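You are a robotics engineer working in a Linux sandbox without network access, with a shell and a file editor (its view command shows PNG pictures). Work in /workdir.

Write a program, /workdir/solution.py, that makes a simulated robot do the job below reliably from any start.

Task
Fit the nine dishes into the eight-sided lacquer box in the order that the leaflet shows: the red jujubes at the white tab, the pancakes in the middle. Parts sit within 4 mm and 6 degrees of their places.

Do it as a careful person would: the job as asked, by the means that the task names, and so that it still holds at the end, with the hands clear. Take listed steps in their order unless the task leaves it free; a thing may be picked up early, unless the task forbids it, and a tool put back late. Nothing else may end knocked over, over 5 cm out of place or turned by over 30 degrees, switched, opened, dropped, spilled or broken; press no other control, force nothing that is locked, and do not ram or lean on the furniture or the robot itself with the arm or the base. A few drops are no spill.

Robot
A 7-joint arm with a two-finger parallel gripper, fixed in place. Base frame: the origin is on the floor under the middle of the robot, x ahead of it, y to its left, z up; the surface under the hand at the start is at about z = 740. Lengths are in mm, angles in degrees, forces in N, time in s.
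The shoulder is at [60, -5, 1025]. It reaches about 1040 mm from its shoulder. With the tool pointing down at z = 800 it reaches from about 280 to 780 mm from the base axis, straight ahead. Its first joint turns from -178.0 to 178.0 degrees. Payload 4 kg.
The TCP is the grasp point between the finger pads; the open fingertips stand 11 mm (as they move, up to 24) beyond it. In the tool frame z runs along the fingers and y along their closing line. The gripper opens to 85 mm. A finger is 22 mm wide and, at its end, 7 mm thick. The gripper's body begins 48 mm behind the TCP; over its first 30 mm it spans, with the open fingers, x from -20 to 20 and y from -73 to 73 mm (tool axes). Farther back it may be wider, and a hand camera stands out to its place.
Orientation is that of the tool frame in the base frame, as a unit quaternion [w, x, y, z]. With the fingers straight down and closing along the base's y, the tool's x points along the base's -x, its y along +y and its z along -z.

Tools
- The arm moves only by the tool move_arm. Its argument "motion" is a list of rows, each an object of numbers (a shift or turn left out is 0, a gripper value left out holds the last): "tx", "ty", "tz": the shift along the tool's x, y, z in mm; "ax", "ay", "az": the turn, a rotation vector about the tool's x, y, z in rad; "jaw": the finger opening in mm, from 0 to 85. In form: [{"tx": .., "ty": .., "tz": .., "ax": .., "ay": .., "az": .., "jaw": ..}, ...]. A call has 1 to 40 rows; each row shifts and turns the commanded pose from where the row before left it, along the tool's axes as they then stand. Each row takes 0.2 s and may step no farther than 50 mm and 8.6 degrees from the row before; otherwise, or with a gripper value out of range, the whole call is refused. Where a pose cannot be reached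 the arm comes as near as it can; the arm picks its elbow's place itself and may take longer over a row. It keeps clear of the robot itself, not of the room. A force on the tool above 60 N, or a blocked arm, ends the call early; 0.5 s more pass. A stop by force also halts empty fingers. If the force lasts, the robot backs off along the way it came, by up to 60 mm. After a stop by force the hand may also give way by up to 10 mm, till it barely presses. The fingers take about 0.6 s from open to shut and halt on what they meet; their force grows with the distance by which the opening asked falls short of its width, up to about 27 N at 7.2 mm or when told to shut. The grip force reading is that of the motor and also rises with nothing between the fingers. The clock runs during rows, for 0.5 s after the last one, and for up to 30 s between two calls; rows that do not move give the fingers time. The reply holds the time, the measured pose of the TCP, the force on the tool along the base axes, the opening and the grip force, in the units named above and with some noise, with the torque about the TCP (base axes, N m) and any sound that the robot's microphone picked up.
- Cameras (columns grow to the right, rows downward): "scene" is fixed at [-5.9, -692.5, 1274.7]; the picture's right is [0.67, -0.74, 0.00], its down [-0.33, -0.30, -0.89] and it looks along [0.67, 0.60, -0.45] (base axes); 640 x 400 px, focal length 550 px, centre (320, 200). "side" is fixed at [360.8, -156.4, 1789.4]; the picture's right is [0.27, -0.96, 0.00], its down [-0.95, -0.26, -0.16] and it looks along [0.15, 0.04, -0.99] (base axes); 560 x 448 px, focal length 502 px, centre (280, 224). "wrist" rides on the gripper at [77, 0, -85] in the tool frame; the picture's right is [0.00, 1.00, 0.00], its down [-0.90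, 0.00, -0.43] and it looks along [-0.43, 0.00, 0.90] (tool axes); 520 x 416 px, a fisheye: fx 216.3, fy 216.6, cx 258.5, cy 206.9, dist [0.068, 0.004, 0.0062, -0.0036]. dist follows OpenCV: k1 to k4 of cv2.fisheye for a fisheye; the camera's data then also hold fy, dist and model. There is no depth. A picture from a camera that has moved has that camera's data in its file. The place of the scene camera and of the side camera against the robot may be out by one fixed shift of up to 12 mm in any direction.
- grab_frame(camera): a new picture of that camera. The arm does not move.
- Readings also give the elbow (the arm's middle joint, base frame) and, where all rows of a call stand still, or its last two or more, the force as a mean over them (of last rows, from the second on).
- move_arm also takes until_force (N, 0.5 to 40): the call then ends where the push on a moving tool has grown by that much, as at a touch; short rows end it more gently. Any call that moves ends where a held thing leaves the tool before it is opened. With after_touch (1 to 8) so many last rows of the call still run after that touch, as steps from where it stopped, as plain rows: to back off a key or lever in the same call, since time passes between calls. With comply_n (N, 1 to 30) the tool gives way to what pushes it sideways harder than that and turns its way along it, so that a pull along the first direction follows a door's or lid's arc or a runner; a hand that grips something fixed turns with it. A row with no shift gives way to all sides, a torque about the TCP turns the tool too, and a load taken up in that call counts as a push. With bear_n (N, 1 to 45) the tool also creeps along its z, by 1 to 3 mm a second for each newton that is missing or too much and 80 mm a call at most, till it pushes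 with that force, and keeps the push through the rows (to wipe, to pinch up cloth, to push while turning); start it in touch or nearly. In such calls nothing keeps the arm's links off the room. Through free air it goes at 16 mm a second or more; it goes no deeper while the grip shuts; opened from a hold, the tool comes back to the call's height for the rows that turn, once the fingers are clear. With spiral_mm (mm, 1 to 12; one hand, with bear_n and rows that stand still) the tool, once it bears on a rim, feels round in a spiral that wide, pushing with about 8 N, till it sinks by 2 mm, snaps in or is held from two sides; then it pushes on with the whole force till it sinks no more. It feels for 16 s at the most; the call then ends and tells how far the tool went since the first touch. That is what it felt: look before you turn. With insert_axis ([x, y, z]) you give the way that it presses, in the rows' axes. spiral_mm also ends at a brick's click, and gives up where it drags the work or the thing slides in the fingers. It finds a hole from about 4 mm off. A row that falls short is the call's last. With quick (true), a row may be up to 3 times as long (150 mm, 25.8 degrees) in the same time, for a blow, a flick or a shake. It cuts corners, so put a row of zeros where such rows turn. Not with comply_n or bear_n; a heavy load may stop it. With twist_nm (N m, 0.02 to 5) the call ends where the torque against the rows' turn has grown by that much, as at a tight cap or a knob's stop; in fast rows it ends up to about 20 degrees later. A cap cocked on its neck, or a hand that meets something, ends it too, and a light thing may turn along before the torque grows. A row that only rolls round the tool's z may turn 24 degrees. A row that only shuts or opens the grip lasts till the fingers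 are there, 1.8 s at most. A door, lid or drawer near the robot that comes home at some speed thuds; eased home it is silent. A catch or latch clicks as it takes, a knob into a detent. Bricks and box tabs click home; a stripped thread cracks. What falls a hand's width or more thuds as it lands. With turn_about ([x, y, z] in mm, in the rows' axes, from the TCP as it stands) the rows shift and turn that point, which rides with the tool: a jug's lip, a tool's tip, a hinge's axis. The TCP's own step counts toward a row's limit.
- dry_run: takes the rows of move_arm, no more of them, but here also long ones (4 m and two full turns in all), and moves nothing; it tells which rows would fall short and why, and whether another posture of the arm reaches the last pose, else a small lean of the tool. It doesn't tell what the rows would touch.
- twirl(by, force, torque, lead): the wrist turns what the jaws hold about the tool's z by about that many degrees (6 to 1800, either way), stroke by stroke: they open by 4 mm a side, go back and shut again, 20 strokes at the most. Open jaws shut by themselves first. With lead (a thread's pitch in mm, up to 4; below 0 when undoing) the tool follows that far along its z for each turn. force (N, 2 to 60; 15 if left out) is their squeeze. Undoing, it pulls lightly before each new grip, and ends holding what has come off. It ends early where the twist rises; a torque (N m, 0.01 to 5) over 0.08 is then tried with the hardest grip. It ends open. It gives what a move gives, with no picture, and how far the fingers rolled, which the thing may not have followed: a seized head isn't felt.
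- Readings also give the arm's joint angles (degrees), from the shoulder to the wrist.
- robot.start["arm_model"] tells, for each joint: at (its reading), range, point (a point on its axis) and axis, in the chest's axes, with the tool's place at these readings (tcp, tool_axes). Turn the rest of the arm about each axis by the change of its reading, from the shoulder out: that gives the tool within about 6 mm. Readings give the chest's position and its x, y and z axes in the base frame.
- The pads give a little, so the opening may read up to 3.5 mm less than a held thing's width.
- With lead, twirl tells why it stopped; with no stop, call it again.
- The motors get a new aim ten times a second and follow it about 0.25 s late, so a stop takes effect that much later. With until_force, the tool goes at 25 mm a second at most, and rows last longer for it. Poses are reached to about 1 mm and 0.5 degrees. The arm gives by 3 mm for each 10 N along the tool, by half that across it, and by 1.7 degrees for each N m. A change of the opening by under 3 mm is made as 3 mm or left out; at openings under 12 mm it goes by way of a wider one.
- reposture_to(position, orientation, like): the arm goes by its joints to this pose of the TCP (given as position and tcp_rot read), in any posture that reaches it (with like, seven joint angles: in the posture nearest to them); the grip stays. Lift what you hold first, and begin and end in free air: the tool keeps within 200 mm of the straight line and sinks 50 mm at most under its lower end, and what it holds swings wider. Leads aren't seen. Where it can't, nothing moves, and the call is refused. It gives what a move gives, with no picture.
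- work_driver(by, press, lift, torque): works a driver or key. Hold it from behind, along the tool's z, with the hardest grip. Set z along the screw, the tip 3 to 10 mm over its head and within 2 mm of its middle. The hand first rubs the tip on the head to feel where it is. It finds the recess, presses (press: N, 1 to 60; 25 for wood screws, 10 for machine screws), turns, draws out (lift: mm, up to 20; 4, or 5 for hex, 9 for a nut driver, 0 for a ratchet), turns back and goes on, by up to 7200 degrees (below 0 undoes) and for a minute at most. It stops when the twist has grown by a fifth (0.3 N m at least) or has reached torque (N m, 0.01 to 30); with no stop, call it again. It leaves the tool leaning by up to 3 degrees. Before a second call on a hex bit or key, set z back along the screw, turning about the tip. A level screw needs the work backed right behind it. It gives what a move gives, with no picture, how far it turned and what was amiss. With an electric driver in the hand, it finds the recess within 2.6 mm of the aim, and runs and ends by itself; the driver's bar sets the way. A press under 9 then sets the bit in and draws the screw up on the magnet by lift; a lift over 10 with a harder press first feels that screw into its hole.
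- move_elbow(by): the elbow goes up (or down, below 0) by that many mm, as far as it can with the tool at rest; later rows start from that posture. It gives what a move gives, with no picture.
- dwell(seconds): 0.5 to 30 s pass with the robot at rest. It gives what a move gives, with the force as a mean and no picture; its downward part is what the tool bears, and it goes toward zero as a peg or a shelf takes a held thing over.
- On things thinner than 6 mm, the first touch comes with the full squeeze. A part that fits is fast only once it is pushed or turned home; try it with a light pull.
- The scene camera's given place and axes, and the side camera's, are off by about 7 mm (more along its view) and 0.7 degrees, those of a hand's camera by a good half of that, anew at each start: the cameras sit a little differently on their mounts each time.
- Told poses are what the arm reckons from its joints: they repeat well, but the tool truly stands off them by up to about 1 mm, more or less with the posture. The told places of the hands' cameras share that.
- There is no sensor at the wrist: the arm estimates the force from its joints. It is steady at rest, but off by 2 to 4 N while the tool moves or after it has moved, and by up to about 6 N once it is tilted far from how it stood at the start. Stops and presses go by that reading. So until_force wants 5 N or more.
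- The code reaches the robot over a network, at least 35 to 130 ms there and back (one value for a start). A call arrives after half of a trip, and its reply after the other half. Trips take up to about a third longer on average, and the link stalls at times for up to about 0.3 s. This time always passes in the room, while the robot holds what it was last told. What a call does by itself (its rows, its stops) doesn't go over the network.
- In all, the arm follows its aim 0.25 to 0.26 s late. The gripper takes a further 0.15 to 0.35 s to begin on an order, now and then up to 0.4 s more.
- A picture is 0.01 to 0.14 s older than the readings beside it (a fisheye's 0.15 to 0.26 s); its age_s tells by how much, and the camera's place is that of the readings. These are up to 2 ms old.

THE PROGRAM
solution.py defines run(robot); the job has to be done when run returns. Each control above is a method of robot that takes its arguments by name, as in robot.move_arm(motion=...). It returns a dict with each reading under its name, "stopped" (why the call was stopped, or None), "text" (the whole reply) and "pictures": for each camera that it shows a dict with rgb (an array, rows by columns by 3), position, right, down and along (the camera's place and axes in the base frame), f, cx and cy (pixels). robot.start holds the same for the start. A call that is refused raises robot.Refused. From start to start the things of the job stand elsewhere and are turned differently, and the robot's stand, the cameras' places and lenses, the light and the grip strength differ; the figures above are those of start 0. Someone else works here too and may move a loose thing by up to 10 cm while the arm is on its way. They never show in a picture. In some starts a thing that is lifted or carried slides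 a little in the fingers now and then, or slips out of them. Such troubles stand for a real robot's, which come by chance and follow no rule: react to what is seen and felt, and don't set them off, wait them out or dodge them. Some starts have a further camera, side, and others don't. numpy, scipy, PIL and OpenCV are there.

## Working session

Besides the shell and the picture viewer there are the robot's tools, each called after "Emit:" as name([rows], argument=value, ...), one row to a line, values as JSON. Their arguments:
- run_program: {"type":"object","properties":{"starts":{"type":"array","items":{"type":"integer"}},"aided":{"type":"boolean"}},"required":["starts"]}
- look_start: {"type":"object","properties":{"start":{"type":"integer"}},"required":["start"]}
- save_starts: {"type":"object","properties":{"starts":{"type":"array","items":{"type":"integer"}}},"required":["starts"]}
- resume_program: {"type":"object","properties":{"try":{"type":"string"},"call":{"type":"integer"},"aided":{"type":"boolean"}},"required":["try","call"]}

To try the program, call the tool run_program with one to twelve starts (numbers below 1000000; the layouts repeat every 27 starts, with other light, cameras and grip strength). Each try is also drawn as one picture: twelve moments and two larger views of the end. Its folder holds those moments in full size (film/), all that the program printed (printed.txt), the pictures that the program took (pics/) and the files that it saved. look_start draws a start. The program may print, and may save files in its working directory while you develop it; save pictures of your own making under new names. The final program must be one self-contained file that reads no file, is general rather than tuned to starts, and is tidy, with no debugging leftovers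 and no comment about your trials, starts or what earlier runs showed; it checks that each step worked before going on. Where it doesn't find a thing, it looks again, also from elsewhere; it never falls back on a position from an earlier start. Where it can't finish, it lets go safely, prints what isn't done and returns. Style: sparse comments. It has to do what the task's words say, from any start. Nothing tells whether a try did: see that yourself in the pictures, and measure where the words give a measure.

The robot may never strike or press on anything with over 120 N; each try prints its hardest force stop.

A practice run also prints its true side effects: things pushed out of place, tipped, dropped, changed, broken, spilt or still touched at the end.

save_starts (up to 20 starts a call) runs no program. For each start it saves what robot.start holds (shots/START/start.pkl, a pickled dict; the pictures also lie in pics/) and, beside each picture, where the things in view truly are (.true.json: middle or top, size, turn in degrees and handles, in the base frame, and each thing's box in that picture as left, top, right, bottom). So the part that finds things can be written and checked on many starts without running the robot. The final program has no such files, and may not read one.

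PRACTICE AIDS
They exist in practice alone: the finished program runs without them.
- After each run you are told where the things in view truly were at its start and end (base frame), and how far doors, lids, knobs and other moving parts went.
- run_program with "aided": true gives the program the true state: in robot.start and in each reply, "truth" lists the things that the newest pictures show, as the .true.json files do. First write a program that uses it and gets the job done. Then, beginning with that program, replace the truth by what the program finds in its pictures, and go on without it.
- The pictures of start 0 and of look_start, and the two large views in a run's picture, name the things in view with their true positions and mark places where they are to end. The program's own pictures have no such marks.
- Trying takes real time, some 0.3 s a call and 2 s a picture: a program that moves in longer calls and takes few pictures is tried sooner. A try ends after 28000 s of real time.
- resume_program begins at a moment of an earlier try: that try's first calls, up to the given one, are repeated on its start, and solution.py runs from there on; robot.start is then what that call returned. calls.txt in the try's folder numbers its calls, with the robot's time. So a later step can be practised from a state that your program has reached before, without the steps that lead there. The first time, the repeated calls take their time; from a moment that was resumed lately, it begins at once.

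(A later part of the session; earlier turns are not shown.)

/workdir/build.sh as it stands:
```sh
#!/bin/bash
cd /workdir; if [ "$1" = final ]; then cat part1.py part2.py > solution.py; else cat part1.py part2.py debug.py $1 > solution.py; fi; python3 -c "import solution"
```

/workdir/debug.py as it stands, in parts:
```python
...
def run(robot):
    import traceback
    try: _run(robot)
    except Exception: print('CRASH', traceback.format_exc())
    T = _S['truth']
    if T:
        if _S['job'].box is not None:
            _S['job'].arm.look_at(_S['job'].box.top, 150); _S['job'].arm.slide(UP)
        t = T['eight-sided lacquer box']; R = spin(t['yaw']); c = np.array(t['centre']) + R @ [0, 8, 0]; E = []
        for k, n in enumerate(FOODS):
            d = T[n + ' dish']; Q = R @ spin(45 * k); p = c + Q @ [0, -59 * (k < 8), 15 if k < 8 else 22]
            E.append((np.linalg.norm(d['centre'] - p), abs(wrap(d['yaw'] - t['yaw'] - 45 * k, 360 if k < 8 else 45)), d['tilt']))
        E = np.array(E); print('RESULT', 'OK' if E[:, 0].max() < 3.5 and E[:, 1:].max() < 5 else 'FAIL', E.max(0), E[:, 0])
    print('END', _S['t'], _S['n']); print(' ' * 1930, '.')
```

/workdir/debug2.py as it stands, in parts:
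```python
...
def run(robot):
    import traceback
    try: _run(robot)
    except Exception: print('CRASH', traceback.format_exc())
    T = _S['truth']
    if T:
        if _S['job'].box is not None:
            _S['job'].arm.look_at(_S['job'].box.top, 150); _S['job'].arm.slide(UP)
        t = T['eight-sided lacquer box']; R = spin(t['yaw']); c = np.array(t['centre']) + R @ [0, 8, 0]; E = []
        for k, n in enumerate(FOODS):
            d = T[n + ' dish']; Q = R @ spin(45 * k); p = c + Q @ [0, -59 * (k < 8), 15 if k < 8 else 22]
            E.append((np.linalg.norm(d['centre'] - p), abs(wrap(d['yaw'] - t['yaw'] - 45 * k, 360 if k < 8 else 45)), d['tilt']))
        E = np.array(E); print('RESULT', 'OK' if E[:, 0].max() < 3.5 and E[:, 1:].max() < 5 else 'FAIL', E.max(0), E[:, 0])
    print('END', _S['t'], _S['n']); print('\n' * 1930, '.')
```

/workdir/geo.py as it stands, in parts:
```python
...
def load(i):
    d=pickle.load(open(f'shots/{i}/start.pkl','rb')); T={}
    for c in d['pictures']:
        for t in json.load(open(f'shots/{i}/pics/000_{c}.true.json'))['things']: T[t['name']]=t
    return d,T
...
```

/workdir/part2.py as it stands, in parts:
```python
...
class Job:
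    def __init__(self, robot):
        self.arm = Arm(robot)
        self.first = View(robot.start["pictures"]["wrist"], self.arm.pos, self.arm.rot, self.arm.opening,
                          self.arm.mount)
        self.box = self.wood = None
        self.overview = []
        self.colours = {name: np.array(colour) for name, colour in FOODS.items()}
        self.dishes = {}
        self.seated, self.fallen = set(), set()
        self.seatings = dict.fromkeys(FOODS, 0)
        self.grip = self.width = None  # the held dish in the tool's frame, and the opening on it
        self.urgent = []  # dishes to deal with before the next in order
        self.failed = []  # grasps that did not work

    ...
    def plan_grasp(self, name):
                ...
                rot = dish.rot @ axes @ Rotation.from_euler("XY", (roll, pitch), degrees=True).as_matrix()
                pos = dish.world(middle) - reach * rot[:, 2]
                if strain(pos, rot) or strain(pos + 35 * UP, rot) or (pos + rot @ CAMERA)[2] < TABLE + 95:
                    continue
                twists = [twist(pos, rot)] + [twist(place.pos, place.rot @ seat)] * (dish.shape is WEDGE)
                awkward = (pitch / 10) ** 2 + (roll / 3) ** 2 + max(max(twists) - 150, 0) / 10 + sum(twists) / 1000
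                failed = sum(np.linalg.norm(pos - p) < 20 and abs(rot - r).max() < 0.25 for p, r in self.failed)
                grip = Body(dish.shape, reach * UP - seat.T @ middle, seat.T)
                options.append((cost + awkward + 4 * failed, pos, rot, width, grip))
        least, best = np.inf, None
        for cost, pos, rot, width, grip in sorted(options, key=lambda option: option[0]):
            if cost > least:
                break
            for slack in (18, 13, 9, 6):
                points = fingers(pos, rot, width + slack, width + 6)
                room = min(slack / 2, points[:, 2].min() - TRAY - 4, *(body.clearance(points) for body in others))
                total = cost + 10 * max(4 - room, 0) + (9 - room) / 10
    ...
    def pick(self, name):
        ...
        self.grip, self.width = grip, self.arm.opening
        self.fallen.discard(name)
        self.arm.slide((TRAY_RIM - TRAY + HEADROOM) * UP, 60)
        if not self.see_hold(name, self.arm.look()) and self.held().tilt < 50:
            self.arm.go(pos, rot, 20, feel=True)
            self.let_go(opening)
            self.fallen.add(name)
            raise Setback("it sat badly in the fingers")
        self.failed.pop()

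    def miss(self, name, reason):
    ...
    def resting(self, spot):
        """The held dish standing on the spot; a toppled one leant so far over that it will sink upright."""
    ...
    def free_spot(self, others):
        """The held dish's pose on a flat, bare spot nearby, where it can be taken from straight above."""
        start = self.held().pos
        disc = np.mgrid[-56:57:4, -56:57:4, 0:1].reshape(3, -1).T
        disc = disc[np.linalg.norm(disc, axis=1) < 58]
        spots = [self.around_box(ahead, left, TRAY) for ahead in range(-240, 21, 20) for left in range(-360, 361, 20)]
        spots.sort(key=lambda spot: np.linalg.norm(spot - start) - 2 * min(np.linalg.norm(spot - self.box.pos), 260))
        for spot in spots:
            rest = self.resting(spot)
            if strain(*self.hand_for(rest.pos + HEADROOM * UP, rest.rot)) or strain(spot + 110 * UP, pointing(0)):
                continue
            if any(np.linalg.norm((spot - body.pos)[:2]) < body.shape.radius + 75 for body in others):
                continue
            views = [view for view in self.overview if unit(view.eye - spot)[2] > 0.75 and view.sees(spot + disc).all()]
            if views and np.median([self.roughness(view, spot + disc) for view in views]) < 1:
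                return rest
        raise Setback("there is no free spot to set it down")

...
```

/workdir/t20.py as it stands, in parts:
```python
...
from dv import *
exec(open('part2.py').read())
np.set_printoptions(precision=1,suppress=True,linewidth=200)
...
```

```bash
cd /workdir && grep -c "pancakes have to come out" runs/031_start136/solution.py; grep -E "^(CAN|SPOT|INSPECT|LIES .* False|[a-z ]+:)" runs/031_start136/printed.txt | cut -c1-60 | tr '\n' ';'; python3 - <<'EOF'
s=open('part2.py').read()
s=s.replace("        self.failed.pop()\n","        self.failed.clear()\n")
s=s.replace("self.failed = []  # grasps that did not work","self.failed = []  # grasps that did not work, since the last that did")
s=s.replace('''                options.append((cost + awkward + 4 * failed, pos, rot, width, grip))''','''                options.append((cost + awkward + 3 * (abs(pitch) > 5) + 4 * failed, pos, rot, width, grip))''')
s=s.replace('''            if any(np.linalg.norm((spot - body.pos)[:2]) < body.shape.radius + 75 for body in others):
                continue
''','''            if any(np.linalg.norm((spot - body.pos)[:2]) < body.shape.radius + 75 for body in others):
                continue
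''')
s=s.replace('''        for spot in spots:
            rest = self.resting(spot)
''','''        for spot in sorted(spots, key=lambda spot: np.linalg.norm((spot - start)[:2]) < 40):
            rest = self.resting(spot)
''')
s=s.replace('''on a flat, bare spot nearby, where it can be taken from straight above.''','''on another flat, bare spot nearby, where it can be taken from straight above.''')
open('part2.py','w').write(s)
EOF
diff part2.py part2_v7.py
```

```text
1
CAN jujube True;chestnut: it has been moved;CAN chestnut True;CAN sesame sweet True;CAN pine nut True;CAN ginkgo nut False;SPOT [399.1 375.2 744. ] y6.7 t0.0;CAN ginkgo nut True;CAN persimmon False;SPOT [427.8  33.9 744. ] y-96.9 t0.0;CAN persimmon True;CAN walnut False;SPOT [428.5  32.4 744. ] y-101.7 t0.0;CAN walnut True;CAN rice puff True;CAN pancake True;LIES persimmon False;INSPECT 8;162c162
<         self.failed = []  # grasps that did not work, since the last that did
---
>         self.failed = []  # grasps that did not work
327c327
<                 options.append((cost + awkward + 3 * (abs(pitch) > 5) + 4 * failed, pos, rot, width, grip))
---
>                 options.append((cost + awkward + 4 * failed, pos, rot, width, grip))
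401c401
<         self.failed.clear()
---
>         self.failed.pop()
481c481
<         """The held dish's pose on another flat, bare spot nearby, where it can be taken from straight above."""
---
>         """The held dish's pose on a flat, bare spot nearby, where it can be taken from straight above."""
487c487
<         for spot in sorted(spots, key=lambda spot: np.linalg.norm((spot - start)[:2]) < 40):
---
>         for spot in spots:
```

```bash
cd /workdir && grep -E "^(CAN|HOLD|  plan|SIGHT|INSPECT|[a-z ]+:)" runs/031_start136/printed.txt | grep -n -B4 -E "CAN (persimmon|walnut) False" | cut -c1-130; grep -E "^(CAN|SPOT|INSPECT|LIES .* False|[a-z ]+:|RESULT)" runs/031_start136/printed.txt | cut -c1-50 | tail -n +18 | tr '\n' ';'
```

```text
42-  plan persimmon [ 511.7 -246.7  780.5] [83.4  0.2 -0.5] tw 112 open 74
43-SIGHT persimmon True [ 512.  -246.8  743.8] y-96.8 t0.0
44-  plan persimmon [ 512.  -246.8  780.7] [83.2 -0.   0. ] tw 112 open 74
45-HOLD persimmon True [-0.9  0.4 37.7] 0.6 at [ 512.  -247.3  781. ] y-96.9 t1.0
46:CAN persimmon False
--
55-  plan walnut [ 677.4 -265.7  780.6] [78.8  0.1 -0.7] tw 102 open 74
56-SIGHT walnut True [ 677.3 -265.1  744.6] y-101.5 t0.0
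57-  plan walnut [ 677.3 -265.1  781.4] [78.5 -0.  -0. ] tw 102 open 74
58-HOLD walnut True [-1.1  0.4 37.9] 0.5 at [ 677.8 -266.1  780.8] y-101.7 t0.7
59:CAN walnut False
INSPECT 8;RESULT OK [2.9 1.  0. ] [0.1 1.  1.  2.  2.1 2.9 2;
```

```bash
cd /workdir && python3 - <<'EOF'
s=open('part2.py').read()
s=s.replace('''        for spot in sorted(spots, key=lambda spot: np.linalg.norm((spot - start)[:2]) < 40):
''','''        for spot in (spot for spot in spots if np.linalg.norm((spot - start)[:2]) > 40):
''')
open('part2.py','w').write(s)
s=open('debug.py').read()
s=s.replace("print(' ' * 1930, '.')","print('\\n' * 1935, '.')")
open('debug.py','w').write(s)
EOF
./build.sh
```

```text
(no output)
```

Emit:
run_program(starts=[228,229,230,231,232,233,234,235,236,237,238,239], aided=true)

```text
start 228: the program ran to its end; ended at 333 s after 231 calls; force stops 0; side effects: none; picture: runs/037_start228/film.png
truly, at the start (base frame, mm): eight-sided lacquer box middle [603.0, 95.0, 753.0], turned -94.0 degrees; jujube dish middle [646.0, -94.0, 760.0], turned -164.0 degrees; chestnut dish middle [668.0, 297.0, 760.0], turned -125.0 degrees; sesame sweet dish middle [532.0, 297.0, 760.0], turned -10.0 degrees; pine nut dish middle [487.0, -111.0, 760.0], turned 76.0 degrees; ginkgo nut dish middle [688.0, 396.0, 760.0], turned -167.0 degrees; persimmon dish middle [505.0, -280.0, 760.0], turned -94.0 degrees; walnut dish middle [668.0, -280.0, 760.0], turned -169.0 degrees; rice puff dish middle [532.0, 413.0, 760.0], turned 80.0 degrees; pancake dish middle [575.0, -187.0, 767.0], turned -74.0 degrees; grey feast tray middle [575.0, -187.0, 746.0], turned -84.0 degrees
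truly, at the end (base frame, mm): eight-sided lacquer box middle [602.0, 94.0, 753.0], turned -94.0 degrees; jujube dish middle [551.0, 97.0, 768.0], turned -93.0 degrees; chestnut dish middle [566.0, 54.0, 768.0], turned -49.0 degrees; sesame sweet dish middle [607.0, 34.0, 768.0], turned -4.0 degrees; pine nut dish middle [650.0, 49.0, 768.0], turned 42.0 degrees; ginkgo nut dish middle [669.0, 90.0, 768.0], turned 87.0 degrees; persimmon dish middle [655.0, 133.0, 768.0], turned 131.0 degrees; walnut dish middle [614.0, 153.0, 768.0], turned 176.0 degrees; rice puff dish middle [571.0, 138.0, 768.0], turned -138.0 degrees; pancake dish middle [610.0, 93.0, 775.0], turned -48.0 degrees; platter leaflet middle [862.0, 101.0, 873.0], turned -90.0 degrees; grey feast tray middle [575.0, -187.0, 746.0], turned -84.0 degrees; cream feast tray middle [600.0, 355.0, 746.0], turned -90.0 degrees
  0.3] -0.0 tilt 0.0
     col [5.07, 0.14, 0.26]
LIES pine nut True
INSPECT 9
   mv t330 [545.8 145.3 920.   16.7  -0.    0.1] err[ 0.4 -0.3  0.3 -0.   0.1  0. ] F[-0.2 -2.9  0.2] w85.2 j[-4 85 -2]  
All nine dishes are in the box.
   mv t331 [555.1  83.7 916.    9.6   0.   -0. ] err[-0.3 -0.1 -0.2  0.  -0.   0.2] F[ 1.6 -0.6  0.6] w85.2 j[-2 86 -1]  
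   look 67
   mv t333 [554.8  83.6 916.8   9.6  -0.    0.2] err[-0.2  0.2  0.1 -0.   0.   0. ] F[ 0.8 -1.4  1.1] w85.2 j[-2 86 -1]  
RESULT OK [1.3 1.  0. ] [0.6 0.9 1.3 1.3 0.7 1.  0.7 0.3 0.4]
END 332.7 67















































































































































































































































































































































































































































































































































































































































































































































































































































































































































































































































































































































































































































































































































































































































































































































































































































































































































































































































































































































































































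 .

start 229: the program ran to its end; ended at 394 s after 262 calls; force stops 0; side effects: none; picture: runs/037_start229/film.png
truly, at the start (base frame, mm): eight-sided lacquer box middle [523.0, -438.0, 753.0], turned -137.0 degrees; jujube dish middle [418.0, -625.0, 760.0], turned 136.0 degrees; chestnut dish middle [682.0, -333.0, 760.0], turned -170.0 degrees; sesame sweet dish middle [586.0, -237.0, 760.0], turned -55.0 degrees; pine nut dish middle [323.0, -496.0, 760.0], turned 16.0 degrees; ginkgo nut dish middle [773.0, -278.0, 760.0], turned -79.0 degrees; persimmon dish middle [186.0, -597.0, 760.0], turned -154.0 degrees; walnut dish middle [270.0, -738.0, 760.0], turned 171.0 degrees; rice puff dish middle [668.0, -155.0, 760.0], turned 35.0 degrees; pancake dish middle [302.0, -611.0, 767.0], turned -134.0 degrees; grey feast tray middle [302.0, -611.0, 746.0], turned -144.0 degrees
truly, at the end (base frame, mm): eight-sided lacquer box middle [523.0, -438.0, 753.0], turned -137.0 degrees; jujube dish middle [488.0, -400.0, 768.0], turned -137.0 degrees; chestnut dish middle [469.0, -442.0, 768.0], turned -92.0 degrees; sesame sweet dish middle [486.0, -484.0, 768.0], turned -47.0 degrees; pine nut dish middle [527.0, -503.0, 768.0], turned -1.0 degrees; ginkgo nut dish middle [569.0, -487.0, 768.0], turned 44.0 degrees; persimmon dish middle [587.0, -446.0, 768.0], turned 89.0 degrees; walnut dish middle [572.0, -403.0, 768.0], turned 133.0 degrees; rice puff dish middle [530.0, -384.0, 768.0], turned 178.0 degrees; pancake dish middle [529.0, -444.0, 775.0], turned -92.0 degrees; platter leaflet middle [693.0, -608.0, 873.0], turned -135.0 degrees; cream feast tray middle [675.0, -244.0, 746.0], turned -135.0 degrees; grey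 feast tray middle [302.0, -611.0, 746.0], turned -144.0 degrees
ilt 0.0
     col [4.11, 0.34, 0.34]
LIES walnut True
INSPECT 9
   mv t391 [ 533.1 -359.   920.   -37.4    0.1    0.2] err[-0.7 -0.6  0.   0.   0.   0. ] F[ 0.  -0.6 -2.1] w85.2 j[15 64  7]  
All nine dishes are in the box.
   mv t393 [ 488.2 -404.9  916.   -43.4    0.    -0. ] err[ 0.8 -0.2  0.1  0.2 -0.2 -0.2] F[ 0.9 -0.3 -0.5] w85.2 j[17 66  8]  
   look 75
   mv t394 [ 489.  -405.1  917.1  -43.2   -0.2   -0.2] err[-0.3 -0.1 -0.3 -0.   0.1  0.1] F[ 1.1 -0.2 -1.2] w85.2 j[17 65  8]  
RESULT OK [1. 1. 0.] [0.7 0.5 0.7 0.6 0.3 0.4 0.7 1.  0.6]
END 394.2 75













































































































































































































































































































































































































































































































































































































































































































































































































































































































































































































































































































































































































































































































































































































































































































































































































































































































































































































































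

































































































































































 .

start 230: the program ran to its end; ended at 348 s after 246 calls; force stops 0; side effects: none; picture: runs/037_start230/film.png
truly, at the start (base frame, mm): eight-sided lacquer box middle [406.0, -470.0, 753.0], turned -132.0 degrees; jujube dish middle [331.0, -665.0, 760.0], turned 148.0 degrees; chestnut dish middle [612.0, -404.0, 760.0], turned -170.0 degrees; sesame sweet dish middle [516.0, -307.0, 760.0], turned -55.0 degrees; pine nut dish middle [213.0, -558.0, 760.0], turned 28.0 degrees; ginkgo nut dish middle [718.0, -349.0, 760.0], turned -156.0 degrees; persimmon dish middle [99.0, -684.0, 760.0], turned -142.0 degrees; walnut dish middle [280.0, -753.0, 760.0], turned 43.0 degrees; rice puff dish middle [598.0, -225.0, 760.0], turned 35.0 degrees; pancake dish middle [215.0, -674.0, 767.0], turned -122.0 degrees; cream feast tray middle [605.0, -315.0, 746.0], turned -135.0 degrees
truly, at the end (base frame, mm): eight-sided lacquer box middle [405.0, -469.0, 753.0], turned -132.0 degrees; jujube dish middle [367.0, -435.0, 768.0], turned -132.0 degrees; chestnut dish middle [351.0, -476.0, 768.0], turned -87.0 degrees; sesame sweet dish middle [371.0, -518.0, 768.0], turned -42.0 degrees; pine nut dish middle [413.0, -533.0, 768.0], turned 3.0 degrees; ginkgo nut dish middle [453.0, -515.0, 768.0], turned 48.0 degrees; persimmon dish middle [470.0, -473.0, 768.0], turned 92.0 degrees; walnut dish middle [451.0, -431.0, 768.0], turned 138.0 degrees; rice puff dish middle [407.0, -415.0, 768.0], turned -177.0 degrees; pancake dish middle [410.0, -474.0, 775.0], turned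 -87.0 degrees; cream feast tray middle [605.0, -315.0, 746.0], turned -135.0 degrees; grey feast tray middle [215.0, -674.0, 746.0], turned -132.0 degrees; platter leaflet middle [657.0, -639.0, 873.0], turned -136.0 degrees
0
     col [4.16, 0.14, 0.06]
LIES sesame sweet True
INSPECT 9
   mv t345 [ 429.6 -393.2  920.   -46.8   -0.2    0.1] err[-0.1  0.1 -0.1 -0.2  0.   0. ] F[ 0.   1.3 -0.9] w85.1 j[-11  78  -6]  
All nine dishes are in the box.
   mv t346 [ 377.6 -430.   916.   -53.6    0.    -0. ] err[-0.3 -0.3 -0.1 -0.   0.3 -0. ] F[1.3 2.1 2.2] w85.1 j[-9 79 -4]  
   look 71
   mv t348 [ 377.3 -430.3  916.9  -53.6    0.3   -0. ] err[-0.1  0.   0.2  0.  -0.2 -0.1] F[0.5 1.6 1.3] w85.1 j[-9 78 -4]  
RESULT OK [2.1 1.  0. ] [0.2 1.8 0.5 1.1 2.1 1.7 0.8 1.  1. ]
END 347.8 71












































































































































































































































































































































































































































































































































































































































































































































































































































































































































































































































































































































































































































































































































































































































































































































































































































































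


































































































































































































































































































































 .

start 231: the program ran to its end; ended at 475 s after 313 calls; force stops 0; side effects: none; picture: runs/037_start231/film.png
truly, at the start (base frame, mm): eight-sided lacquer box middle [539.0, -383.0, 753.0], turned -133.0 degrees; jujube dish middle [450.0, -569.0, 760.0], turned 142.0 degrees; chestnut dish middle [718.0, -298.0, 760.0], turned -170.0 degrees; sesame sweet dish middle [622.0, -201.0, 760.0], turned -55.0 degrees; pine nut dish middle [342.0, -450.0, 760.0], turned 22.0 degrees; ginkgo nut dish middle [821.0, -240.0, 760.0], turned 166.0 degrees; persimmon dish middle [216.0, -564.0, 760.0], turned -148.0 degrees; walnut dish middle [313.0, -690.0, 760.0], turned 50.0 degrees; rice puff dish middle [704.0, -119.0, 760.0], turned 35.0 degrees; pancake dish middle [333.0, -567.0, 767.0], turned -128.0 degrees; cream feast tray middle [711.0, -208.0, 746.0], turned -135.0 degrees
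truly, at the end (base frame, mm): eight-sided lacquer box middle [540.0, -384.0, 753.0], turned -133.0 degrees; jujube dish middle [503.0, -349.0, 768.0], turned -134.0 degrees; chestnut dish middle [487.0, -392.0, 768.0], turned -89.0 degrees; sesame sweet dish middle [506.0, -433.0, 768.0], turned -43.0 degrees; pine nut dish middle [549.0, -449.0, 768.0], turned 2.0 degrees; ginkgo nut dish middle [589.0, -431.0, 768.0], turned 47.0 degrees; persimmon dish middle [606.0, -389.0, 768.0], turned 92.0 degrees; walnut dish middle [588.0, -348.0, 768.0], turned 136.0 degrees; rice puff dish middle [545.0, -330.0, 768.0], turned -178.0 degrees; pancake dish middle [546.0, -390.0, 775.0], turned 136.0 degrees; cream feast tray middle [711.0, -208.0, 746.0], turned -135.0 degrees; platter leaflet middle [704.0, -587.0, 873.0], turned -138.0 degrees; grey feast tray middle [333.0, -567.0, 746.0], turned -138.0 degrees
0.0
     col [5.13, 0.21, 1.0]
LIES chestnut True
INSPECT 9
   mv t472 [ 545.8 -306.4  920.   -32.6   -0.1    0.1] err[-0.2 -0.1  0.3  0.  -0.1  0. ] F[ 1.3  1.2 -0.9] w85.2 j[ 2 69  1]  
All nine dishes are in the box.
   mv t474 [ 504.9 -355.9  916.   -38.7    0.    -0. ] err[ 0.6 -0.5 -0.3  0.1  0.3  0. ] F[-0.1  0.   0.5] w85.2 j[ 4 70  2]  
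   look 97
   mv t475 [ 505.5 -356.4  916.7  -38.5    0.3    0. ] err[ 0.  -0.3  0.3  0.   0.   0. ] F[-0.1 -0.1 -0.3] w85.2 j[ 4 70  2]  
RESULT OK [2.6 1.  0. ] [0.4 0.5 0.6 1.2 1.3 2.  2.6 1.3 0.6]
END 475.0 97















































































































































































































































































































































































































































































































































































































































































































































































































































































































































































































































































































































































































































































































































































































































































































































































































































































































































































































































































































































































































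 .

start 232: the program ran to its end; ended at 339 s after 233 calls; force stops 0; side effects: none; picture: runs/037_start232/film.png
truly, at the start (base frame, mm): eight-sided lacquer box middle [631.0, 39.0, 753.0], turned -96.0 degrees; jujube dish middle [683.0, -151.0, 760.0], turned -167.0 degrees; chestnut dish middle [668.0, 247.0, 760.0], turned -125.0 degrees; sesame sweet dish middle [532.0, 247.0, 760.0], turned -10.0 degrees; pine nut dish middle [523.0, -158.0, 760.0], turned 73.0 degrees; ginkgo nut dish middle [699.0, 374.0, 760.0], turned -7.0 degrees; persimmon dish middle [531.0, -328.0, 760.0], turned -97.0 degrees; walnut dish middle [708.0, -297.0, 760.0], turned -146.0 degrees; rice puff dish middle [532.0, 363.0, 760.0], turned 80.0 degrees; pancake dish middle [607.0, -239.0, 767.0], turned -77.0 degrees; cream feast tray middle [600.0, 305.0, 746.0], turned -90.0 degrees; platter leaflet middle [869.0, 48.0, 873.0], turned -89.0 degrees; grey feast tray middle [607.0, -239.0, 746.0], turned -87.0 degrees
truly, at the end (base frame, mm): eight-sided lacquer box middle [631.0, 39.0, 753.0], turned -96.0 degrees; jujube dish middle [580.0, 45.0, 768.0], turned -96.0 degrees; chestnut dish middle [593.0, 1.0, 768.0], turned -51.0 degrees; sesame sweet dish middle [633.0, -21.0, 768.0], turned -6.0 degrees; pine nut dish middle [676.0, -8.0, 768.0], turned 39.0 degrees; ginkgo nut dish middle [698.0, 32.0, 768.0], turned 84.0 degrees; persimmon dish middle [686.0, 75.0, 768.0], turned 129.0 degrees; walnut dish middle [647.0, 97.0, 768.0], turned 174.0 degrees; rice puff dish middle [602.0, 85.0, 768.0], turned -141.0 degrees; pancake dish middle [639.0, 38.0, 775.0], turned -51.0 degrees; platter leaflet middle [869.0, 48.0, 873.0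], turned -89.0 degrees; cream feast tray middle [600.0, 305.0, 746.0], turned -90.0 degrees; grey feast tray middle [607.0, -239.0, 746.0], turned -87.0 degrees
-0.1  0.3] 0.0 tilt 0.0
     col [5.18, 0.13, 0.26]
LIES pine nut True
INSPECT 9
   mv t337 [582.   97.2 920.   10.6  -0.    0.1] err[-0.1 -0.2  0.1 -0.   0.   0. ] F[1.2 0.5 0.8] w85.1 j[-4 79 -2]  
All nine dishes are in the box.
   mv t338 [585.1  34.3 916.    3.7   0.   -0. ] err[-0.1  0.1 -0.6 -0.2  0.  -0.1] F[ 0.1 -0.2  1. ] w85.1 j[-2 81 -1]  
   look 67
   mv t339 [585.   34.4 916.4   3.6   0.   -0.1] err[-0.1  0.1 -0.2  0.  -0.1 -0. ] F[ 0.  -0.3  0.9] w85.1 j[-2 81 -1]  
RESULT OK [1.9 0.  0. ] [0.7 0.1 0.5 0.3 0.4 1.2 1.9 1.  0.2]
END 339.3 67












































































































































































































































































































































































































































































































































































































































































































































































































































































































































































































































































































































































































































































































































































































































































































































































































































































































































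


































































































































































































































































 .

start 233: the program ran to its end; ended at 332 s after 229 calls; force stops 0; side effects: none; picture: runs/037_start233/film.png
truly, at the start (base frame, mm): eight-sided lacquer box middle [569.0, 56.0, 753.0], turned -98.0 degrees; jujube dish middle [650.0, -138.0, 760.0], turned -159.0 degrees; chestnut dish middle [668.0, 247.0, 760.0], turned -125.0 degrees; sesame sweet dish middle [532.0, 247.0, 760.0], turned -10.0 degrees; pine nut dish middle [493.0, -167.0, 760.0], turned 81.0 degrees; ginkgo nut dish middle [700.0, 371.0, 760.0], turned -145.0 degrees; persimmon dish middle [524.0, -334.0, 760.0], turned -89.0 degrees; walnut dish middle [686.0, -235.0, 760.0], turned 18.0 degrees; rice puff dish middle [532.0, 363.0, 760.0], turned 80.0 degrees; pancake dish middle [587.0, -236.0, 767.0], turned -69.0 degrees; cream feast tray middle [600.0, 305.0, 746.0], turned -90.0 degrees
truly, at the end (base frame, mm): eight-sided lacquer box middle [569.0, 56.0, 753.0], turned -98.0 degrees; jujube dish middle [518.0, 63.0, 768.0], turned -98.0 degrees; chestnut dish middle [529.0, 19.0, 768.0], turned -53.0 degrees; sesame sweet dish middle [569.0, -4.0, 768.0], turned -8.0 degrees; pine nut dish middle [613.0, 8.0, 768.0], turned 37.0 degrees; ginkgo nut dish middle [636.0, 47.0, 768.0], turned 82.0 degrees; persimmon dish middle [624.0, 91.0, 768.0], turned 127.0 degrees; walnut dish middle [585.0, 114.0, 768.0], turned 172.0 degrees; rice puff dish middle [541.0, 102.0, 768.0], turned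 -143.0 degrees; pancake dish middle [576.0, 55.0, 775.0], turned -52.0 degrees; cream feast tray middle [600.0, 305.0, 746.0], turned -90.0 degrees; grey feast tray middle [587.0, -236.0, 746.0], turned -79.0 degrees; platter leaflet middle [865.0, 56.0, 873.0], turned -90.0 degrees
 0.2] -0.2 tilt 0.0
     col [4.98, 0.57, 0.67]
LIES persimmon True
INSPECT 9
   mv t329 [515.6 112.2 920.   13.4  -0.    0.1] err[ 0.7 -0.5  0.2 -0.   0.   0. ] F[-0.7 -0.1  0.5] w85.1 j[-9 92 -5]  
All nine dishes are in the box.
   mv t330 [521.9  49.1 916.    6.1   0.   -0. ] err[ 0.4 -0.1 -0.1  0.2 -0.1  0.2] F[-1.6 -0.4 -0.4] w85.1 j[-7 94 -3]  
   look 67
   mv t332 [522.3  49.  916.9   6.3  -0.1   0.2] err[ 0.3  0.   0.  -0.   0.   0. ] F[-1.8 -1.4 -0.4] w85.1 j[-7 94 -3]  
RESULT OK [0.9 1.  0. ] [0.5 0.9 0.5 0.6 0.7 0.6 0.7 0.4 0.9]
END 331.6 67

















































































































































































































































































































































































































































































































































































































































































































































































































































































































































































































































































































































































































































































































































































































































































































































































































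





























































































































































































































































































































































































 .

start 234: the program ran to its end; ended at 341 s after 230 calls; force stops 0; side effects: none; picture: runs/037_start234/film.png
truly, at the start (base frame, mm): eight-sided lacquer box middle [594.0, 95.0, 753.0], turned -92.0 degrees; jujube dish middle [662.0, -83.0, 760.0], turned -167.0 degrees; chestnut dish middle [668.0, 297.0, 760.0], turned -125.0 degrees; sesame sweet dish middle [532.0, 297.0, 760.0], turned -10.0 degrees; pine nut dish middle [502.0, -92.0, 760.0], turned 73.0 degrees; ginkgo nut dish middle [668.0, 413.0, 760.0], turned -70.0 degrees; persimmon dish middle [512.0, -261.0, 760.0], turned -97.0 degrees; walnut dish middle [691.0, -268.0, 760.0], turned -77.0 degrees; rice puff dish middle [532.0, 413.0, 760.0], turned 80.0 degrees; pancake dish middle [587.0, -172.0, 767.0], turned -77.0 degrees; grey feast tray middle [587.0, -172.0, 746.0], turned -87.0 degrees
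truly, at the end (base frame, mm): eight-sided lacquer box middle [593.0, 95.0, 753.0], turned -92.0 degrees; jujube dish middle [542.0, 97.0, 768.0], turned -92.0 degrees; chestnut dish middle [558.0, 54.0, 768.0], turned -47.0 degrees; sesame sweet dish middle [599.0, 36.0, 768.0], turned -2.0 degrees; pine nut dish middle [642.0, 52.0, 768.0], turned 43.0 degrees; ginkgo nut dish middle [661.0, 93.0, 768.0], turned 88.0 degrees; persimmon dish middle [645.0, 135.0, 768.0], turned 133.0 degrees; walnut dish middle [605.0, 154.0, 768.0], turned 178.0 degrees; rice puff dish middle [561.0, 138.0, 768.0], turned -137.0 degrees; pancake dish middle [602.0, 95.0, 775.0], turned -47.0 degrees; grey feast tray middle [587.0, -172.0, 746.0], turned -87.0 degrees; cream feast tray middle [600.0, 355.0, 746.0], turned -90.0 degrees; platter leaflet middle [865.0, 139.0, 873.0], turned -92.0 degrees
0.3 tilt 0.0
     col [4.82, 0.46, -0.15]
LIES rice puff True
INSPECT 9
   mv t338 [537.9 147.1 920.   17.1  -0.1  -0.1] err[-0.4 -0.5  0.2 -0.   0.   0. ] F[-0.4 -1.5  0.8] w85.1 j[-16  86  -8]  
All nine dishes are in the box.
   mv t340 [547.2  85.  916.    9.9   0.   -0. ] err[-0.2  0.4  0.9 -0.1 -0.2 -0. ] F[-0.6 -0.2  1.3] w85.1 j[-14  88  -7]  
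   look 67
   mv t341 [547.   85.4 917.9   9.8  -0.2  -0. ] err[ 0.   0.1 -1.   0.   0.   0. ] F[-0.7 -0.3  1.3] w85.1 j[-14  88  -8]  
RESULT OK [2. 0. 0.] [0.2 0.5 0.3 0.9 1.1 0.9 2.  0.3 1. ]
END 340.9 67















































































































































































































































































































































































































































































































































































































































































































































































































































































































































































































































































































































































































































































































































































































































































































































































































































































































































































































































































































































































































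 .

start 235: the program ran to its end; ended at 333 s after 229 calls; force stops 0; side effects: none; picture: runs/037_start235/film.png
truly, at the start (base frame, mm): eight-sided lacquer box middle [602.0, 10.0, 753.0], turned -89.0 degrees; jujube dish middle [674.0, -187.0, 760.0], turned -168.0 degrees; chestnut dish middle [668.0, 197.0, 760.0], turned -125.0 degrees; sesame sweet dish middle [532.0, 197.0, 760.0], turned -10.0 degrees; pine nut dish middle [514.0, -192.0, 760.0], turned 72.0 degrees; ginkgo nut dish middle [689.0, 338.0, 760.0], turned -70.0 degrees; persimmon dish middle [520.0, -362.0, 760.0], turned -98.0 degrees; walnut dish middle [672.0, -368.0, 760.0], turned -20.0 degrees; rice puff dish middle [532.0, 313.0, 760.0], turned 80.0 degrees; pancake dish middle [597.0, -274.0, 767.0], turned -78.0 degrees; grey feast tray middle [597.0, -274.0, 746.0], turned -88.0 degrees
truly, at the end (base frame, mm): eight-sided lacquer box middle [603.0, 9.0, 753.0], turned -89.0 degrees; jujube dish middle [552.0, 8.0, 768.0], turned -89.0 degrees; chestnut dish middle [569.0, -33.0, 768.0], turned -44.0 degrees; sesame sweet dish middle [613.0, -49.0, 768.0], turned 1.0 degrees; pine nut dish middle [654.0, -31.0, 768.0], turned 46.0 degrees; ginkgo nut dish middle [670.0, 11.0, 768.0], turned 91.0 degrees; persimmon dish middle [652.0, 53.0, 768.0], turned 136.0 degrees; walnut dish middle [609.0, 69.0, 768.0], turned -179.0 degrees; rice puff dish middle [567.0, 50.0, 768.0], turned -134.0 degrees; pancake dish middle [611.0, 10.0, 775.0], turned -43.0 degrees; cream feast tray middle [600.0, 255.0, 746.0], turned -90.0 degrees; platter leaflet middle [860.0, -28.0, 873.0], turned -91.0 degrees; grey feast tray middle [597.0, -274.0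, 746.0], turned -88.0 degrees
  0.2] -0.5 tilt 0.0
     col [5.08, 0.26, 1.06]
LIES chestnut True
INSPECT 9
   mv t330 [556.   72.7 920.    8.1   0.2   0.1] err[ 0.  -0.1 -0.2 -0.   0.1  0. ] F[0.3 0.5 0.6] w85.2 j[-15  86  -8]  
All nine dishes are in the box.
   mv t332 [555.9   9.4 916.    1.1   0.   -0. ] err[-0.2 -0.3  0.4 -0.1 -0.3 -0. ] F[-1.7  0.9  1.3] w85.2 j[-13  87  -7]  
   look 67
   mv t333 [555.7   9.1 917.4   1.   -0.3  -0. ] err[0.2 0.2 0.1 0.  0.  0. ] F[-0.6  0.6  1.6] w85.2 j[-13  87  -7]  
RESULT OK [1.6 1.  0. ] [0.1 1.1 1.3 1.  0.8 1.4 1.3 1.6 0.9]
END 332.9 67















































































































































































































































































































































































































































































































































































































































































































































































































































































































































































































































































































































































































































































































































































































































































































































































































































































































































































































































































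































































































































 .

start 236: the program ran to its end; ended at 408 s after 279 calls; force stops 0; side effects: none; picture: runs/037_start236/film.png
truly, at the start (base frame, mm): eight-sided lacquer box middle [595.0, 57.0, 753.0], turned -92.0 degrees; jujube dish middle [655.0, -128.0, 760.0], turned -167.0 degrees; chestnut dish middle [668.0, 247.0, 760.0], turned -125.0 degrees; sesame sweet dish middle [532.0, 247.0, 760.0], turned -10.0 degrees; pine nut dish middle [495.0, -138.0, 760.0], turned 73.0 degrees; ginkgo nut dish middle [668.0, 363.0, 760.0], turned -70.0 degrees; persimmon dish middle [506.0, -308.0, 760.0], turned -97.0 degrees; walnut dish middle [665.0, -298.0, 760.0], turned -72.0 degrees; rice puff dish middle [532.0, 363.0, 760.0], turned 80.0 degrees; pancake dish middle [580.0, -218.0, 767.0], turned -77.0 degrees; grey feast tray middle [580.0, -218.0, 746.0], turned -87.0 degrees
truly, at the end (base frame, mm): eight-sided lacquer box middle [598.0, 57.0, 753.0], turned -91.0 degrees; jujube dish middle [547.0, 59.0, 768.0], turned -91.0 degrees; chestnut dish middle [564.0, 17.0, 768.0], turned -47.0 degrees; sesame sweet dish middle [604.0, -2.0, 768.0], turned -2.0 degrees; pine nut dish middle [648.0, 15.0, 768.0], turned 43.0 degrees; ginkgo nut dish middle [665.0, 56.0, 768.0], turned 89.0 degrees; persimmon dish middle [650.0, 97.0, 768.0], turned 134.0 degrees; walnut dish middle [608.0, 116.0, 768.0], turned 178.0 degrees; rice puff dish middle [566.0, 101.0, 768.0], turned -136.0 degrees; pancake dish middle [607.0, 58.0, 775.0], turned -47.0 degrees; cream feast tray middle [600.0, 305.0, 746.0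], turned -90.0 degrees; grey feast tray middle [580.0, -218.0, 746.0], turned -87.0 degrees; platter leaflet middle [873.0, 107.0, 873.0], turned -89.0 degrees
  0.2] -0.3 tilt 0.0
     col [4.89, -0.34, 0.95]
LIES ginkgo nut True
INSPECT 9
   mv t406 [547.1 114.9 920.   13.3  -0.    0.1] err[ 0.8  0.   0.   0.   0.  -0.1] F[ 1.   0.8 -0.5] w85.3 j[ 4 86  2]  
All nine dishes are in the box.
   mv t407 [553.1  52.  916.    6.    0.   -0. ] err[-0.4 -0.3  0.4 -0.2 -0.   0.1] F[ 0.7  2.1 -0.3] w85.3 j[ 7 88  4]  
   look 85
   mv t408 [552.7  51.7 917.4   5.8  -0.    0.1] err[ 0.   0.4  0.   0.1 -0.  -0. ] F[ 1.2  3.2 -0.8] w85.3 j[ 7 88  4]  
RESULT OK [2. 1. 0.] [1.1 1.2 1.  1.2 0.2 1.8 1.  2.  1.5]
END 408.1 85













































































































































































































































































































































































































































































































































































































































































































































































































































































































































































































































































































































































































































































































































































































































































































































































































































































































































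

































































































































































































































































 .

start 237: the program ran to its end; ended at 330 s after 235 calls; force stops 0; side effects: none; picture: runs/037_start237/film.png
truly, at the start (base frame, mm): eight-sided lacquer box middle [626.0, 47.0, 753.0], turned 89.0 degrees; jujube dish middle [682.0, -154.0, 760.0], turned -171.0 degrees; chestnut dish middle [668.0, 247.0, 760.0], turned -125.0 degrees; sesame sweet dish middle [532.0, 247.0, 760.0], turned -10.0 degrees; pine nut dish middle [522.0, -150.0, 760.0], turned 69.0 degrees; ginkgo nut dish middle [668.0, 363.0, 760.0], turned -70.0 degrees; persimmon dish middle [518.0, -320.0, 760.0], turned -101.0 degrees; walnut dish middle [644.0, -330.0, 760.0], turned -12.0 degrees; rice puff dish middle [532.0, 363.0, 760.0], turned 80.0 degrees; pancake dish middle [600.0, -237.0, 767.0], turned -81.0 degrees; cream feast tray middle [600.0, 305.0, 746.0], turned -90.0 degrees
truly, at the end (base frame, mm): eight-sided lacquer box middle [626.0, 47.0, 753.0], turned 89.0 degrees; jujube dish middle [677.0, 45.0, 768.0], turned 88.0 degrees; chestnut dish middle [661.0, 87.0, 768.0], turned 134.0 degrees; sesame sweet dish middle [620.0, 106.0, 768.0], turned 179.0 degrees; pine nut dish middle [577.0, 91.0, 768.0], turned -136.0 degrees; ginkgo nut dish middle [558.0, 50.0, 768.0], turned -92.0 degrees; persimmon dish middle [574.0, 7.0, 768.0], turned -46.0 degrees; walnut dish middle [615.0, -12.0, 768.0], turned -2.0 degrees; rice puff dish middle [657.0, 4.0, 768.0], turned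 43.0 degrees; pancake dish middle [618.0, 47.0, 775.0], turned -47.0 degrees; platter leaflet middle [858.0, 130.0, 873.0], turned -89.0 degrees; cream feast tray middle [600.0, 305.0, 746.0], turned -90.0 degrees; grey feast tray middle [600.0, -237.0, 746.0], turned -91.0 degrees
.6 -0.1  0. ] 0.1 tilt 0.0
     col [4.98, 0.11, 0.22]
LIES pine nut True
INSPECT 9
   mv t327 [557.5 105.3 920.   11.9   0.   -0.3] err[0.3 0.  0.  0.  0.  0. ] F[-0.7  0.3  1.7] w85.2 j[-4 85 -2]  
All nine dishes are in the box.
   mv t328 [562.6  42.6 916.    4.8   0.   -0. ] err[ 0.2 -0.2 -0.4  0.1 -0.1  0.2] F[-1.1  0.  -1. ] w85.2 j[-2 86 -1]  
   look 69
   mv t330 [562.8  42.4 916.6   4.9  -0.1   0.2] err[ 0.1  0.   0.3  0.  -0.1 -0. ] F[-1.4 -0.3 -0.5] w85.2 j[-2 86 -1]  
RESULT OK [2.1 1.  0. ] [1.1 1.3 1.  1.4 2.1 1.8 2.  2.1 0.1]
END 329.6 69


















































































































































































































































































































































































































































































































































































































































































































































































































































































































































































































































































































































































































































































































































































































































































































































































































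




























































































































































































































































































































































































 .

start 238: the program ran to its end; ended at 388 s after 252 calls; force stops 0; side effects: none; picture: runs/037_start238/film.png
truly, at the start (base frame, mm): eight-sided lacquer box middle [630.0, 65.0, 753.0], turned -90.0 degrees; jujube dish middle [695.0, -124.0, 760.0], turned -170.0 degrees; chestnut dish middle [673.0, 251.0, 760.0], turned -123.0 degrees; sesame sweet dish middle [537.0, 247.0, 760.0], turned -8.0 degrees; pine nut dish middle [535.0, -123.0, 760.0], turned 70.0 degrees; ginkgo nut dish middle [669.0, 367.0, 760.0], turned -68.0 degrees; persimmon dish middle [534.0, -293.0, 760.0], turned -100.0 degrees; walnut dish middle [714.0, -228.0, 760.0], turned -83.0 degrees; rice puff dish middle [533.0, 363.0, 760.0], turned 82.0 degrees; pancake dish middle [615.0, -208.0, 767.0], turned -80.0 degrees; cream feast tray middle [603.0, 307.0, 746.0], turned -88.0 degrees; platter leaflet middle [872.0, 67.0, 873.0], turned -90.0 degrees; grey feast tray middle [615.0, -208.0, 746.0], turned -90.0 degrees
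truly, at the end (base frame, mm): eight-sided lacquer box middle [630.0, 65.0, 753.0], turned -90.0 degrees; jujube dish middle [579.0, 66.0, 768.0], turned -91.0 degrees; chestnut dish middle [597.0, 23.0, 768.0], turned -45.0 degrees; sesame sweet dish middle [638.0, 6.0, 768.0], turned -1.0 degrees; pine nut dish middle [680.0, 23.0, 768.0], turned 45.0 degrees; ginkgo nut dish middle [698.0, 64.0, 768.0], turned 90.0 degrees; persimmon dish middle [681.0, 106.0, 768.0], turned 135.0 degrees; walnut dish middle [640.0, 124.0, 768.0], turned 180.0 degrees; rice puff dish middle [596.0, 107.0, 768.0], turned -135.0 degrees; pancake dish middle [638.0, 66.0, 775.0], turned -46.0 degrees; platter leaflet middle [872.0, 67.0, 873.0], turned -90.0 degrees; cream feast tray middle [603.0, 307.0, 746.0], turned -88.0 degrees; grey feast tray middle [615.0, -208.0, 746.0], turned -90.0 degrees
.5  0.2] 0.0 tilt 0.0
     col [4.9, -0.37, 0.93]
LIES ginkgo nut True
INSPECT 9
   mv t385 [576.4 122.  920.   13.4  -0.4   0.1] err[-0.2 -0.1 -0.1  0.   0.   0. ] F[-1.2 -0.7 -1.7] w85.2 j[-10  79  -5]  
All nine dishes are in the box.
   mv t386 [583.6  58.9 916.    6.4   0.   -0. ] err[ 0.3 -0.3  0.2  0.   0.2  0. ] F[1.6 0.5 0.3] w85.2 j[-8 80 -4]  
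   look 76
   mv t388 [583.9  58.6 917.2   6.4   0.2   0. ] err[-0.2  0.1 -0.2  0.1 -0.1 -0. ] F[ 1.3  0.7 -0.3] w85.2 j[-8 80 -4]  
RESULT OK [2. 1. 0.] [1.  0.8 0.  0.4 1.4 1.5 2.  0.4 1. ]
END 387.8 76















































































































































































































































































































































































































































































































































































































































































































































































































































































































































































































































































































































































































































































































































































































































































































































































































































































































































































































































































































































































































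 .

start 239: the program ran to its end; ended at 396 s after 263 calls; force stops 0; side effects: none; picture: runs/037_start239/film.png
truly, at the start (base frame, mm): eight-sided lacquer box middle [421.0, -495.0, 753.0], turned -136.0 degrees; jujube dish middle [325.0, -668.0, 760.0], turned 155.0 degrees; chestnut dish middle [612.0, -404.0, 760.0], turned -170.0 degrees; sesame sweet dish middle [516.0, -307.0, 760.0], turned -55.0 degrees; pine nut dish middle [194.0, -577.0, 760.0], turned 35.0 degrees; ginkgo nut dish middle [694.0, -322.0, 760.0], turned -115.0 degrees; persimmon dish middle [97.0, -716.0, 760.0], turned -135.0 degrees; walnut dish middle [240.0, -794.0, 760.0], turned -133.0 degrees; rice puff dish middle [598.0, -225.0, 760.0], turned 35.0 degrees; pancake dish middle [211.0, -692.0, 767.0], turned -115.0 degrees; grey feast tray middle [211.0, -692.0, 746.0], turned -125.0 degrees; cream feast tray middle [605.0, -315.0, 746.0], turned -135.0 degrees; platter leaflet middle [622.0, -678.0, 873.0], turned -135.0 degrees
truly, at the end (base frame, mm): eight-sided lacquer box middle [420.0, -494.0, 753.0], turned -136.0 degrees; jujube dish middle [385.0, -457.0, 768.0], turned -136.0 degrees; chestnut dish middle [367.0, -499.0, 768.0], turned -91.0 degrees; sesame sweet dish middle [383.0, -542.0, 768.0], turned -46.0 degrees; pine nut dish middle [425.0, -560.0, 768.0], turned -1.0 degrees; ginkgo nut dish middle [467.0, -544.0, 768.0], turned 44.0 degrees; persimmon dish middle [485.0, -502.0, 768.0], turned 89.0 degrees; walnut dish middle [470.0, -460.0, 768.0], turned 134.0 degrees; rice puff dish middle [429.0, -441.0, 768.0], turned 178.0 degrees; pancake dish middle [426.0, -501.0, 775.0], turned -91.0 degrees; cream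 feast tray middle [605.0, -315.0, 746.0], turned -135.0 degrees; platter leaflet middle [622.0, -678.0, 873.0], turned -135.0 degrees; grey feast tray middle [211.0, -692.0, 746.0], turned -125.0 degrees
4.34, 0.08, 0.04]
LIES sesame sweet True
INSPECT 9
   mv t393 [ 444.6 -418.8  920.   -47.3    0.1    0.2] err[ 0.5 -0.2  0.6  0.   0.1 -0. ] F[-0.5 -2.6 -0.4] w85.2 j[-20  69 -10]  
All nine dishes are in the box.
   mv t395 [ 393.  -456.3  916.   -53.9    0.    -0. ] err[-0.2  0.3  0.5 -0.   0.1 -0.1] F[ 0.7 -0.4  2.4] w85.2 j[-20  71 -10]  
   look 80
   mv t396 [ 392.8 -456.   917.5  -53.9    0.1   -0.1] err[ 0.2  0.1 -1.1  0.2  0.   0. ] F[ 0.8 -0.4  2.4] w85.2 j[-20  71 -10]  
RESULT OK [2.4 1.  0. ] [0.5 0.5 1.3 1.3 1.9 1.3 2.3 2.4 1.3]
END 396.2 80

































































































































































































































































































































































































































































































































































































































































































































































































































































































































































































































































































































































































































































































































































































































































































































































































































































































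













































































































































































































































































































 .
```

```bash
cd /workdir && python3 - <<'EOF'
s=open('debug.py').read()
s=s.replace("print('\\n' * 1935, '.')","print(' ' * 1935, '.')")
open('debug.py','w').write(s)
EOF
for d in runs/037_*; do echo "$d: $(grep -E '^([a-z ]+:|SPOT|FALLEN|LIES .* False|BOX False|HOLD .* False)' $d/printed.txt | cut -c1-34 | tr '\n' ';')"; done
python3 - <<'EOF'
import json,glob,cv2,numpy as np,os
T=[]
for s in range(27):
    f=glob.glob(f'shots/{s}/**/*scene*.true.json',recursive=True)
    if not f: continue
    j=json.load(open(f[0])); L=j if isinstance(j,list) else j.get('things',j)
    t=[x for x in L if 'leaflet' in x['name']]
    if not t: continue
    b=[int(x) for x in t[0]['box']]; im=cv2.imread(f[0].replace('.true.json','.png'))
    c=im[max(b[1],0):b[3],max(b[0],0):b[2]]
    if c.size: 
        c=cv2.resize(c,(256,230),interpolation=cv2.INTER_CUBIC); cv2.putText(c,str(s),(2,18),0,0.6,(0,255,255),2); T.append(c)
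print(len(T))
while len(T)%7: T.append(np.zeros_like(T[0]))
cv2.imwrite('tmp_a.png',np.vstack([np.hstack(T[i:i+7]) for i in range(0,len(T),7)]))
EOF
```

```text
runs/037_start228: 
runs/037_start229: SPOT [ 463.7 -161.2  744. ] y-79.0;SPOT [ 395.  -234.4  744. ] y171.6;
runs/037_start230: SPOT [  90.  -511.9  744. ] y43.2 ;
runs/037_start231: ginkgo nut: it slipped out;FALLEN ginkgo nut 39 8 s 0.88 [ 81;SPOT [580.4 -58.  744. ] y145.1 t0;LIES ginkgo nut False;pancake: it slipped out;FALLEN pancake 77 8 s 0.37 [ 523.6;SPOT [ 272.8 -349.6  761.4] y121.1;FALLEN pancake 85 6 s 0.92 [ 266.1;
runs/037_start232: 
runs/037_start233: 
runs/037_start234: 
runs/037_start235: 
runs/037_start236: chestnut: it slipped out;FALLEN chestnut 21 20 s 0.87 [638.;persimmon: it slipped out;FALLEN persimmon 55 10 s 0.78 [410;
runs/037_start237: LIES ginkgo nut False;
runs/037_start238: rice puff: it slipped out;FALLEN rice puff 58 12 s 0.96 [512;
runs/037_start239: sesame sweet: it has been moved;SPOT [  40.5 -583.7  744. ] y-133.;
2
```

View /workdir/tmp_a.png

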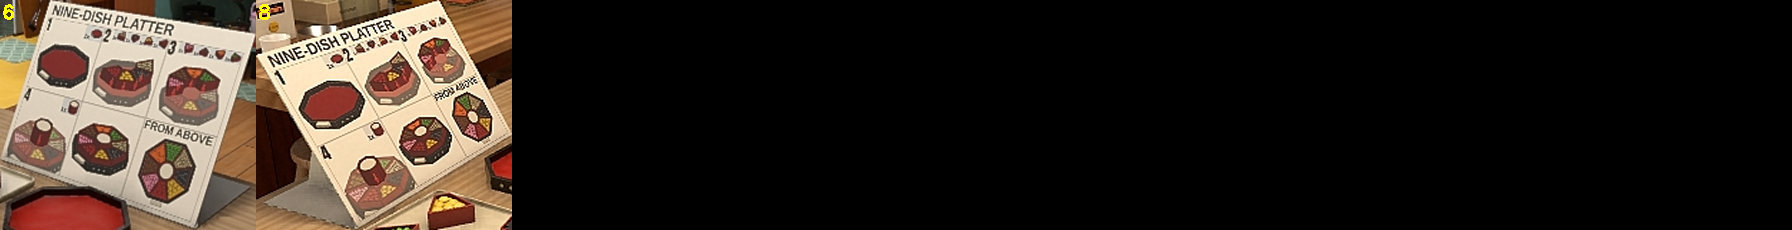

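```bash
cd /workdir && python3 - <<'EOF'
import json,glob,cv2,numpy as np,pickle
T=[]
for s in range(27):
    st=pickle.load(open(f'shots/{s}/start.pkl','rb')); c=st['pictures']['scene']
    things={}
    for f in glob.glob(f'shots/{s}/**/*.true.json',recursive=True):
        j=json.load(open(f)); L=j if isinstance(j,list) else j.get('things',j)
        for x in L: things[x['name']]=x
    b=np.array(things['eight-sided lacquer box']['centre'])
    d=np.array([1,0,0]) if b[1]>-200 else np.array([.707,-.707,0])
    p=b+250*d; p[2]=873
    r=p-np.array(c['position']); z=r@c['along']; u=c['cx']+c['f']*(r@c['right'])/z; v=c['cy']+c['f']*(r@c['down'])/z
    h=c['f']*200/z
    M=np.array([[140/h,0,140-u*140/h],[0,140/h,125-v*140/h]])
    im=cv2.warpAffine(np.ascontiguousarray(c['rgb'][...,::-1]),M,(280,250),flags=cv2.INTER_CUBIC); cv2.putText(im,str(s),(2,18),0,0.6,(0,255,255),2); T.append(im)
while len(T)%7: T.append(np.zeros_like(T[0]))
cv2.imwrite('tmp_a.png',np.vstack([np.hstack(T[i:i+7]) for i in range(0,len(T),7)]))
EOF
```

```text
(no output)
```

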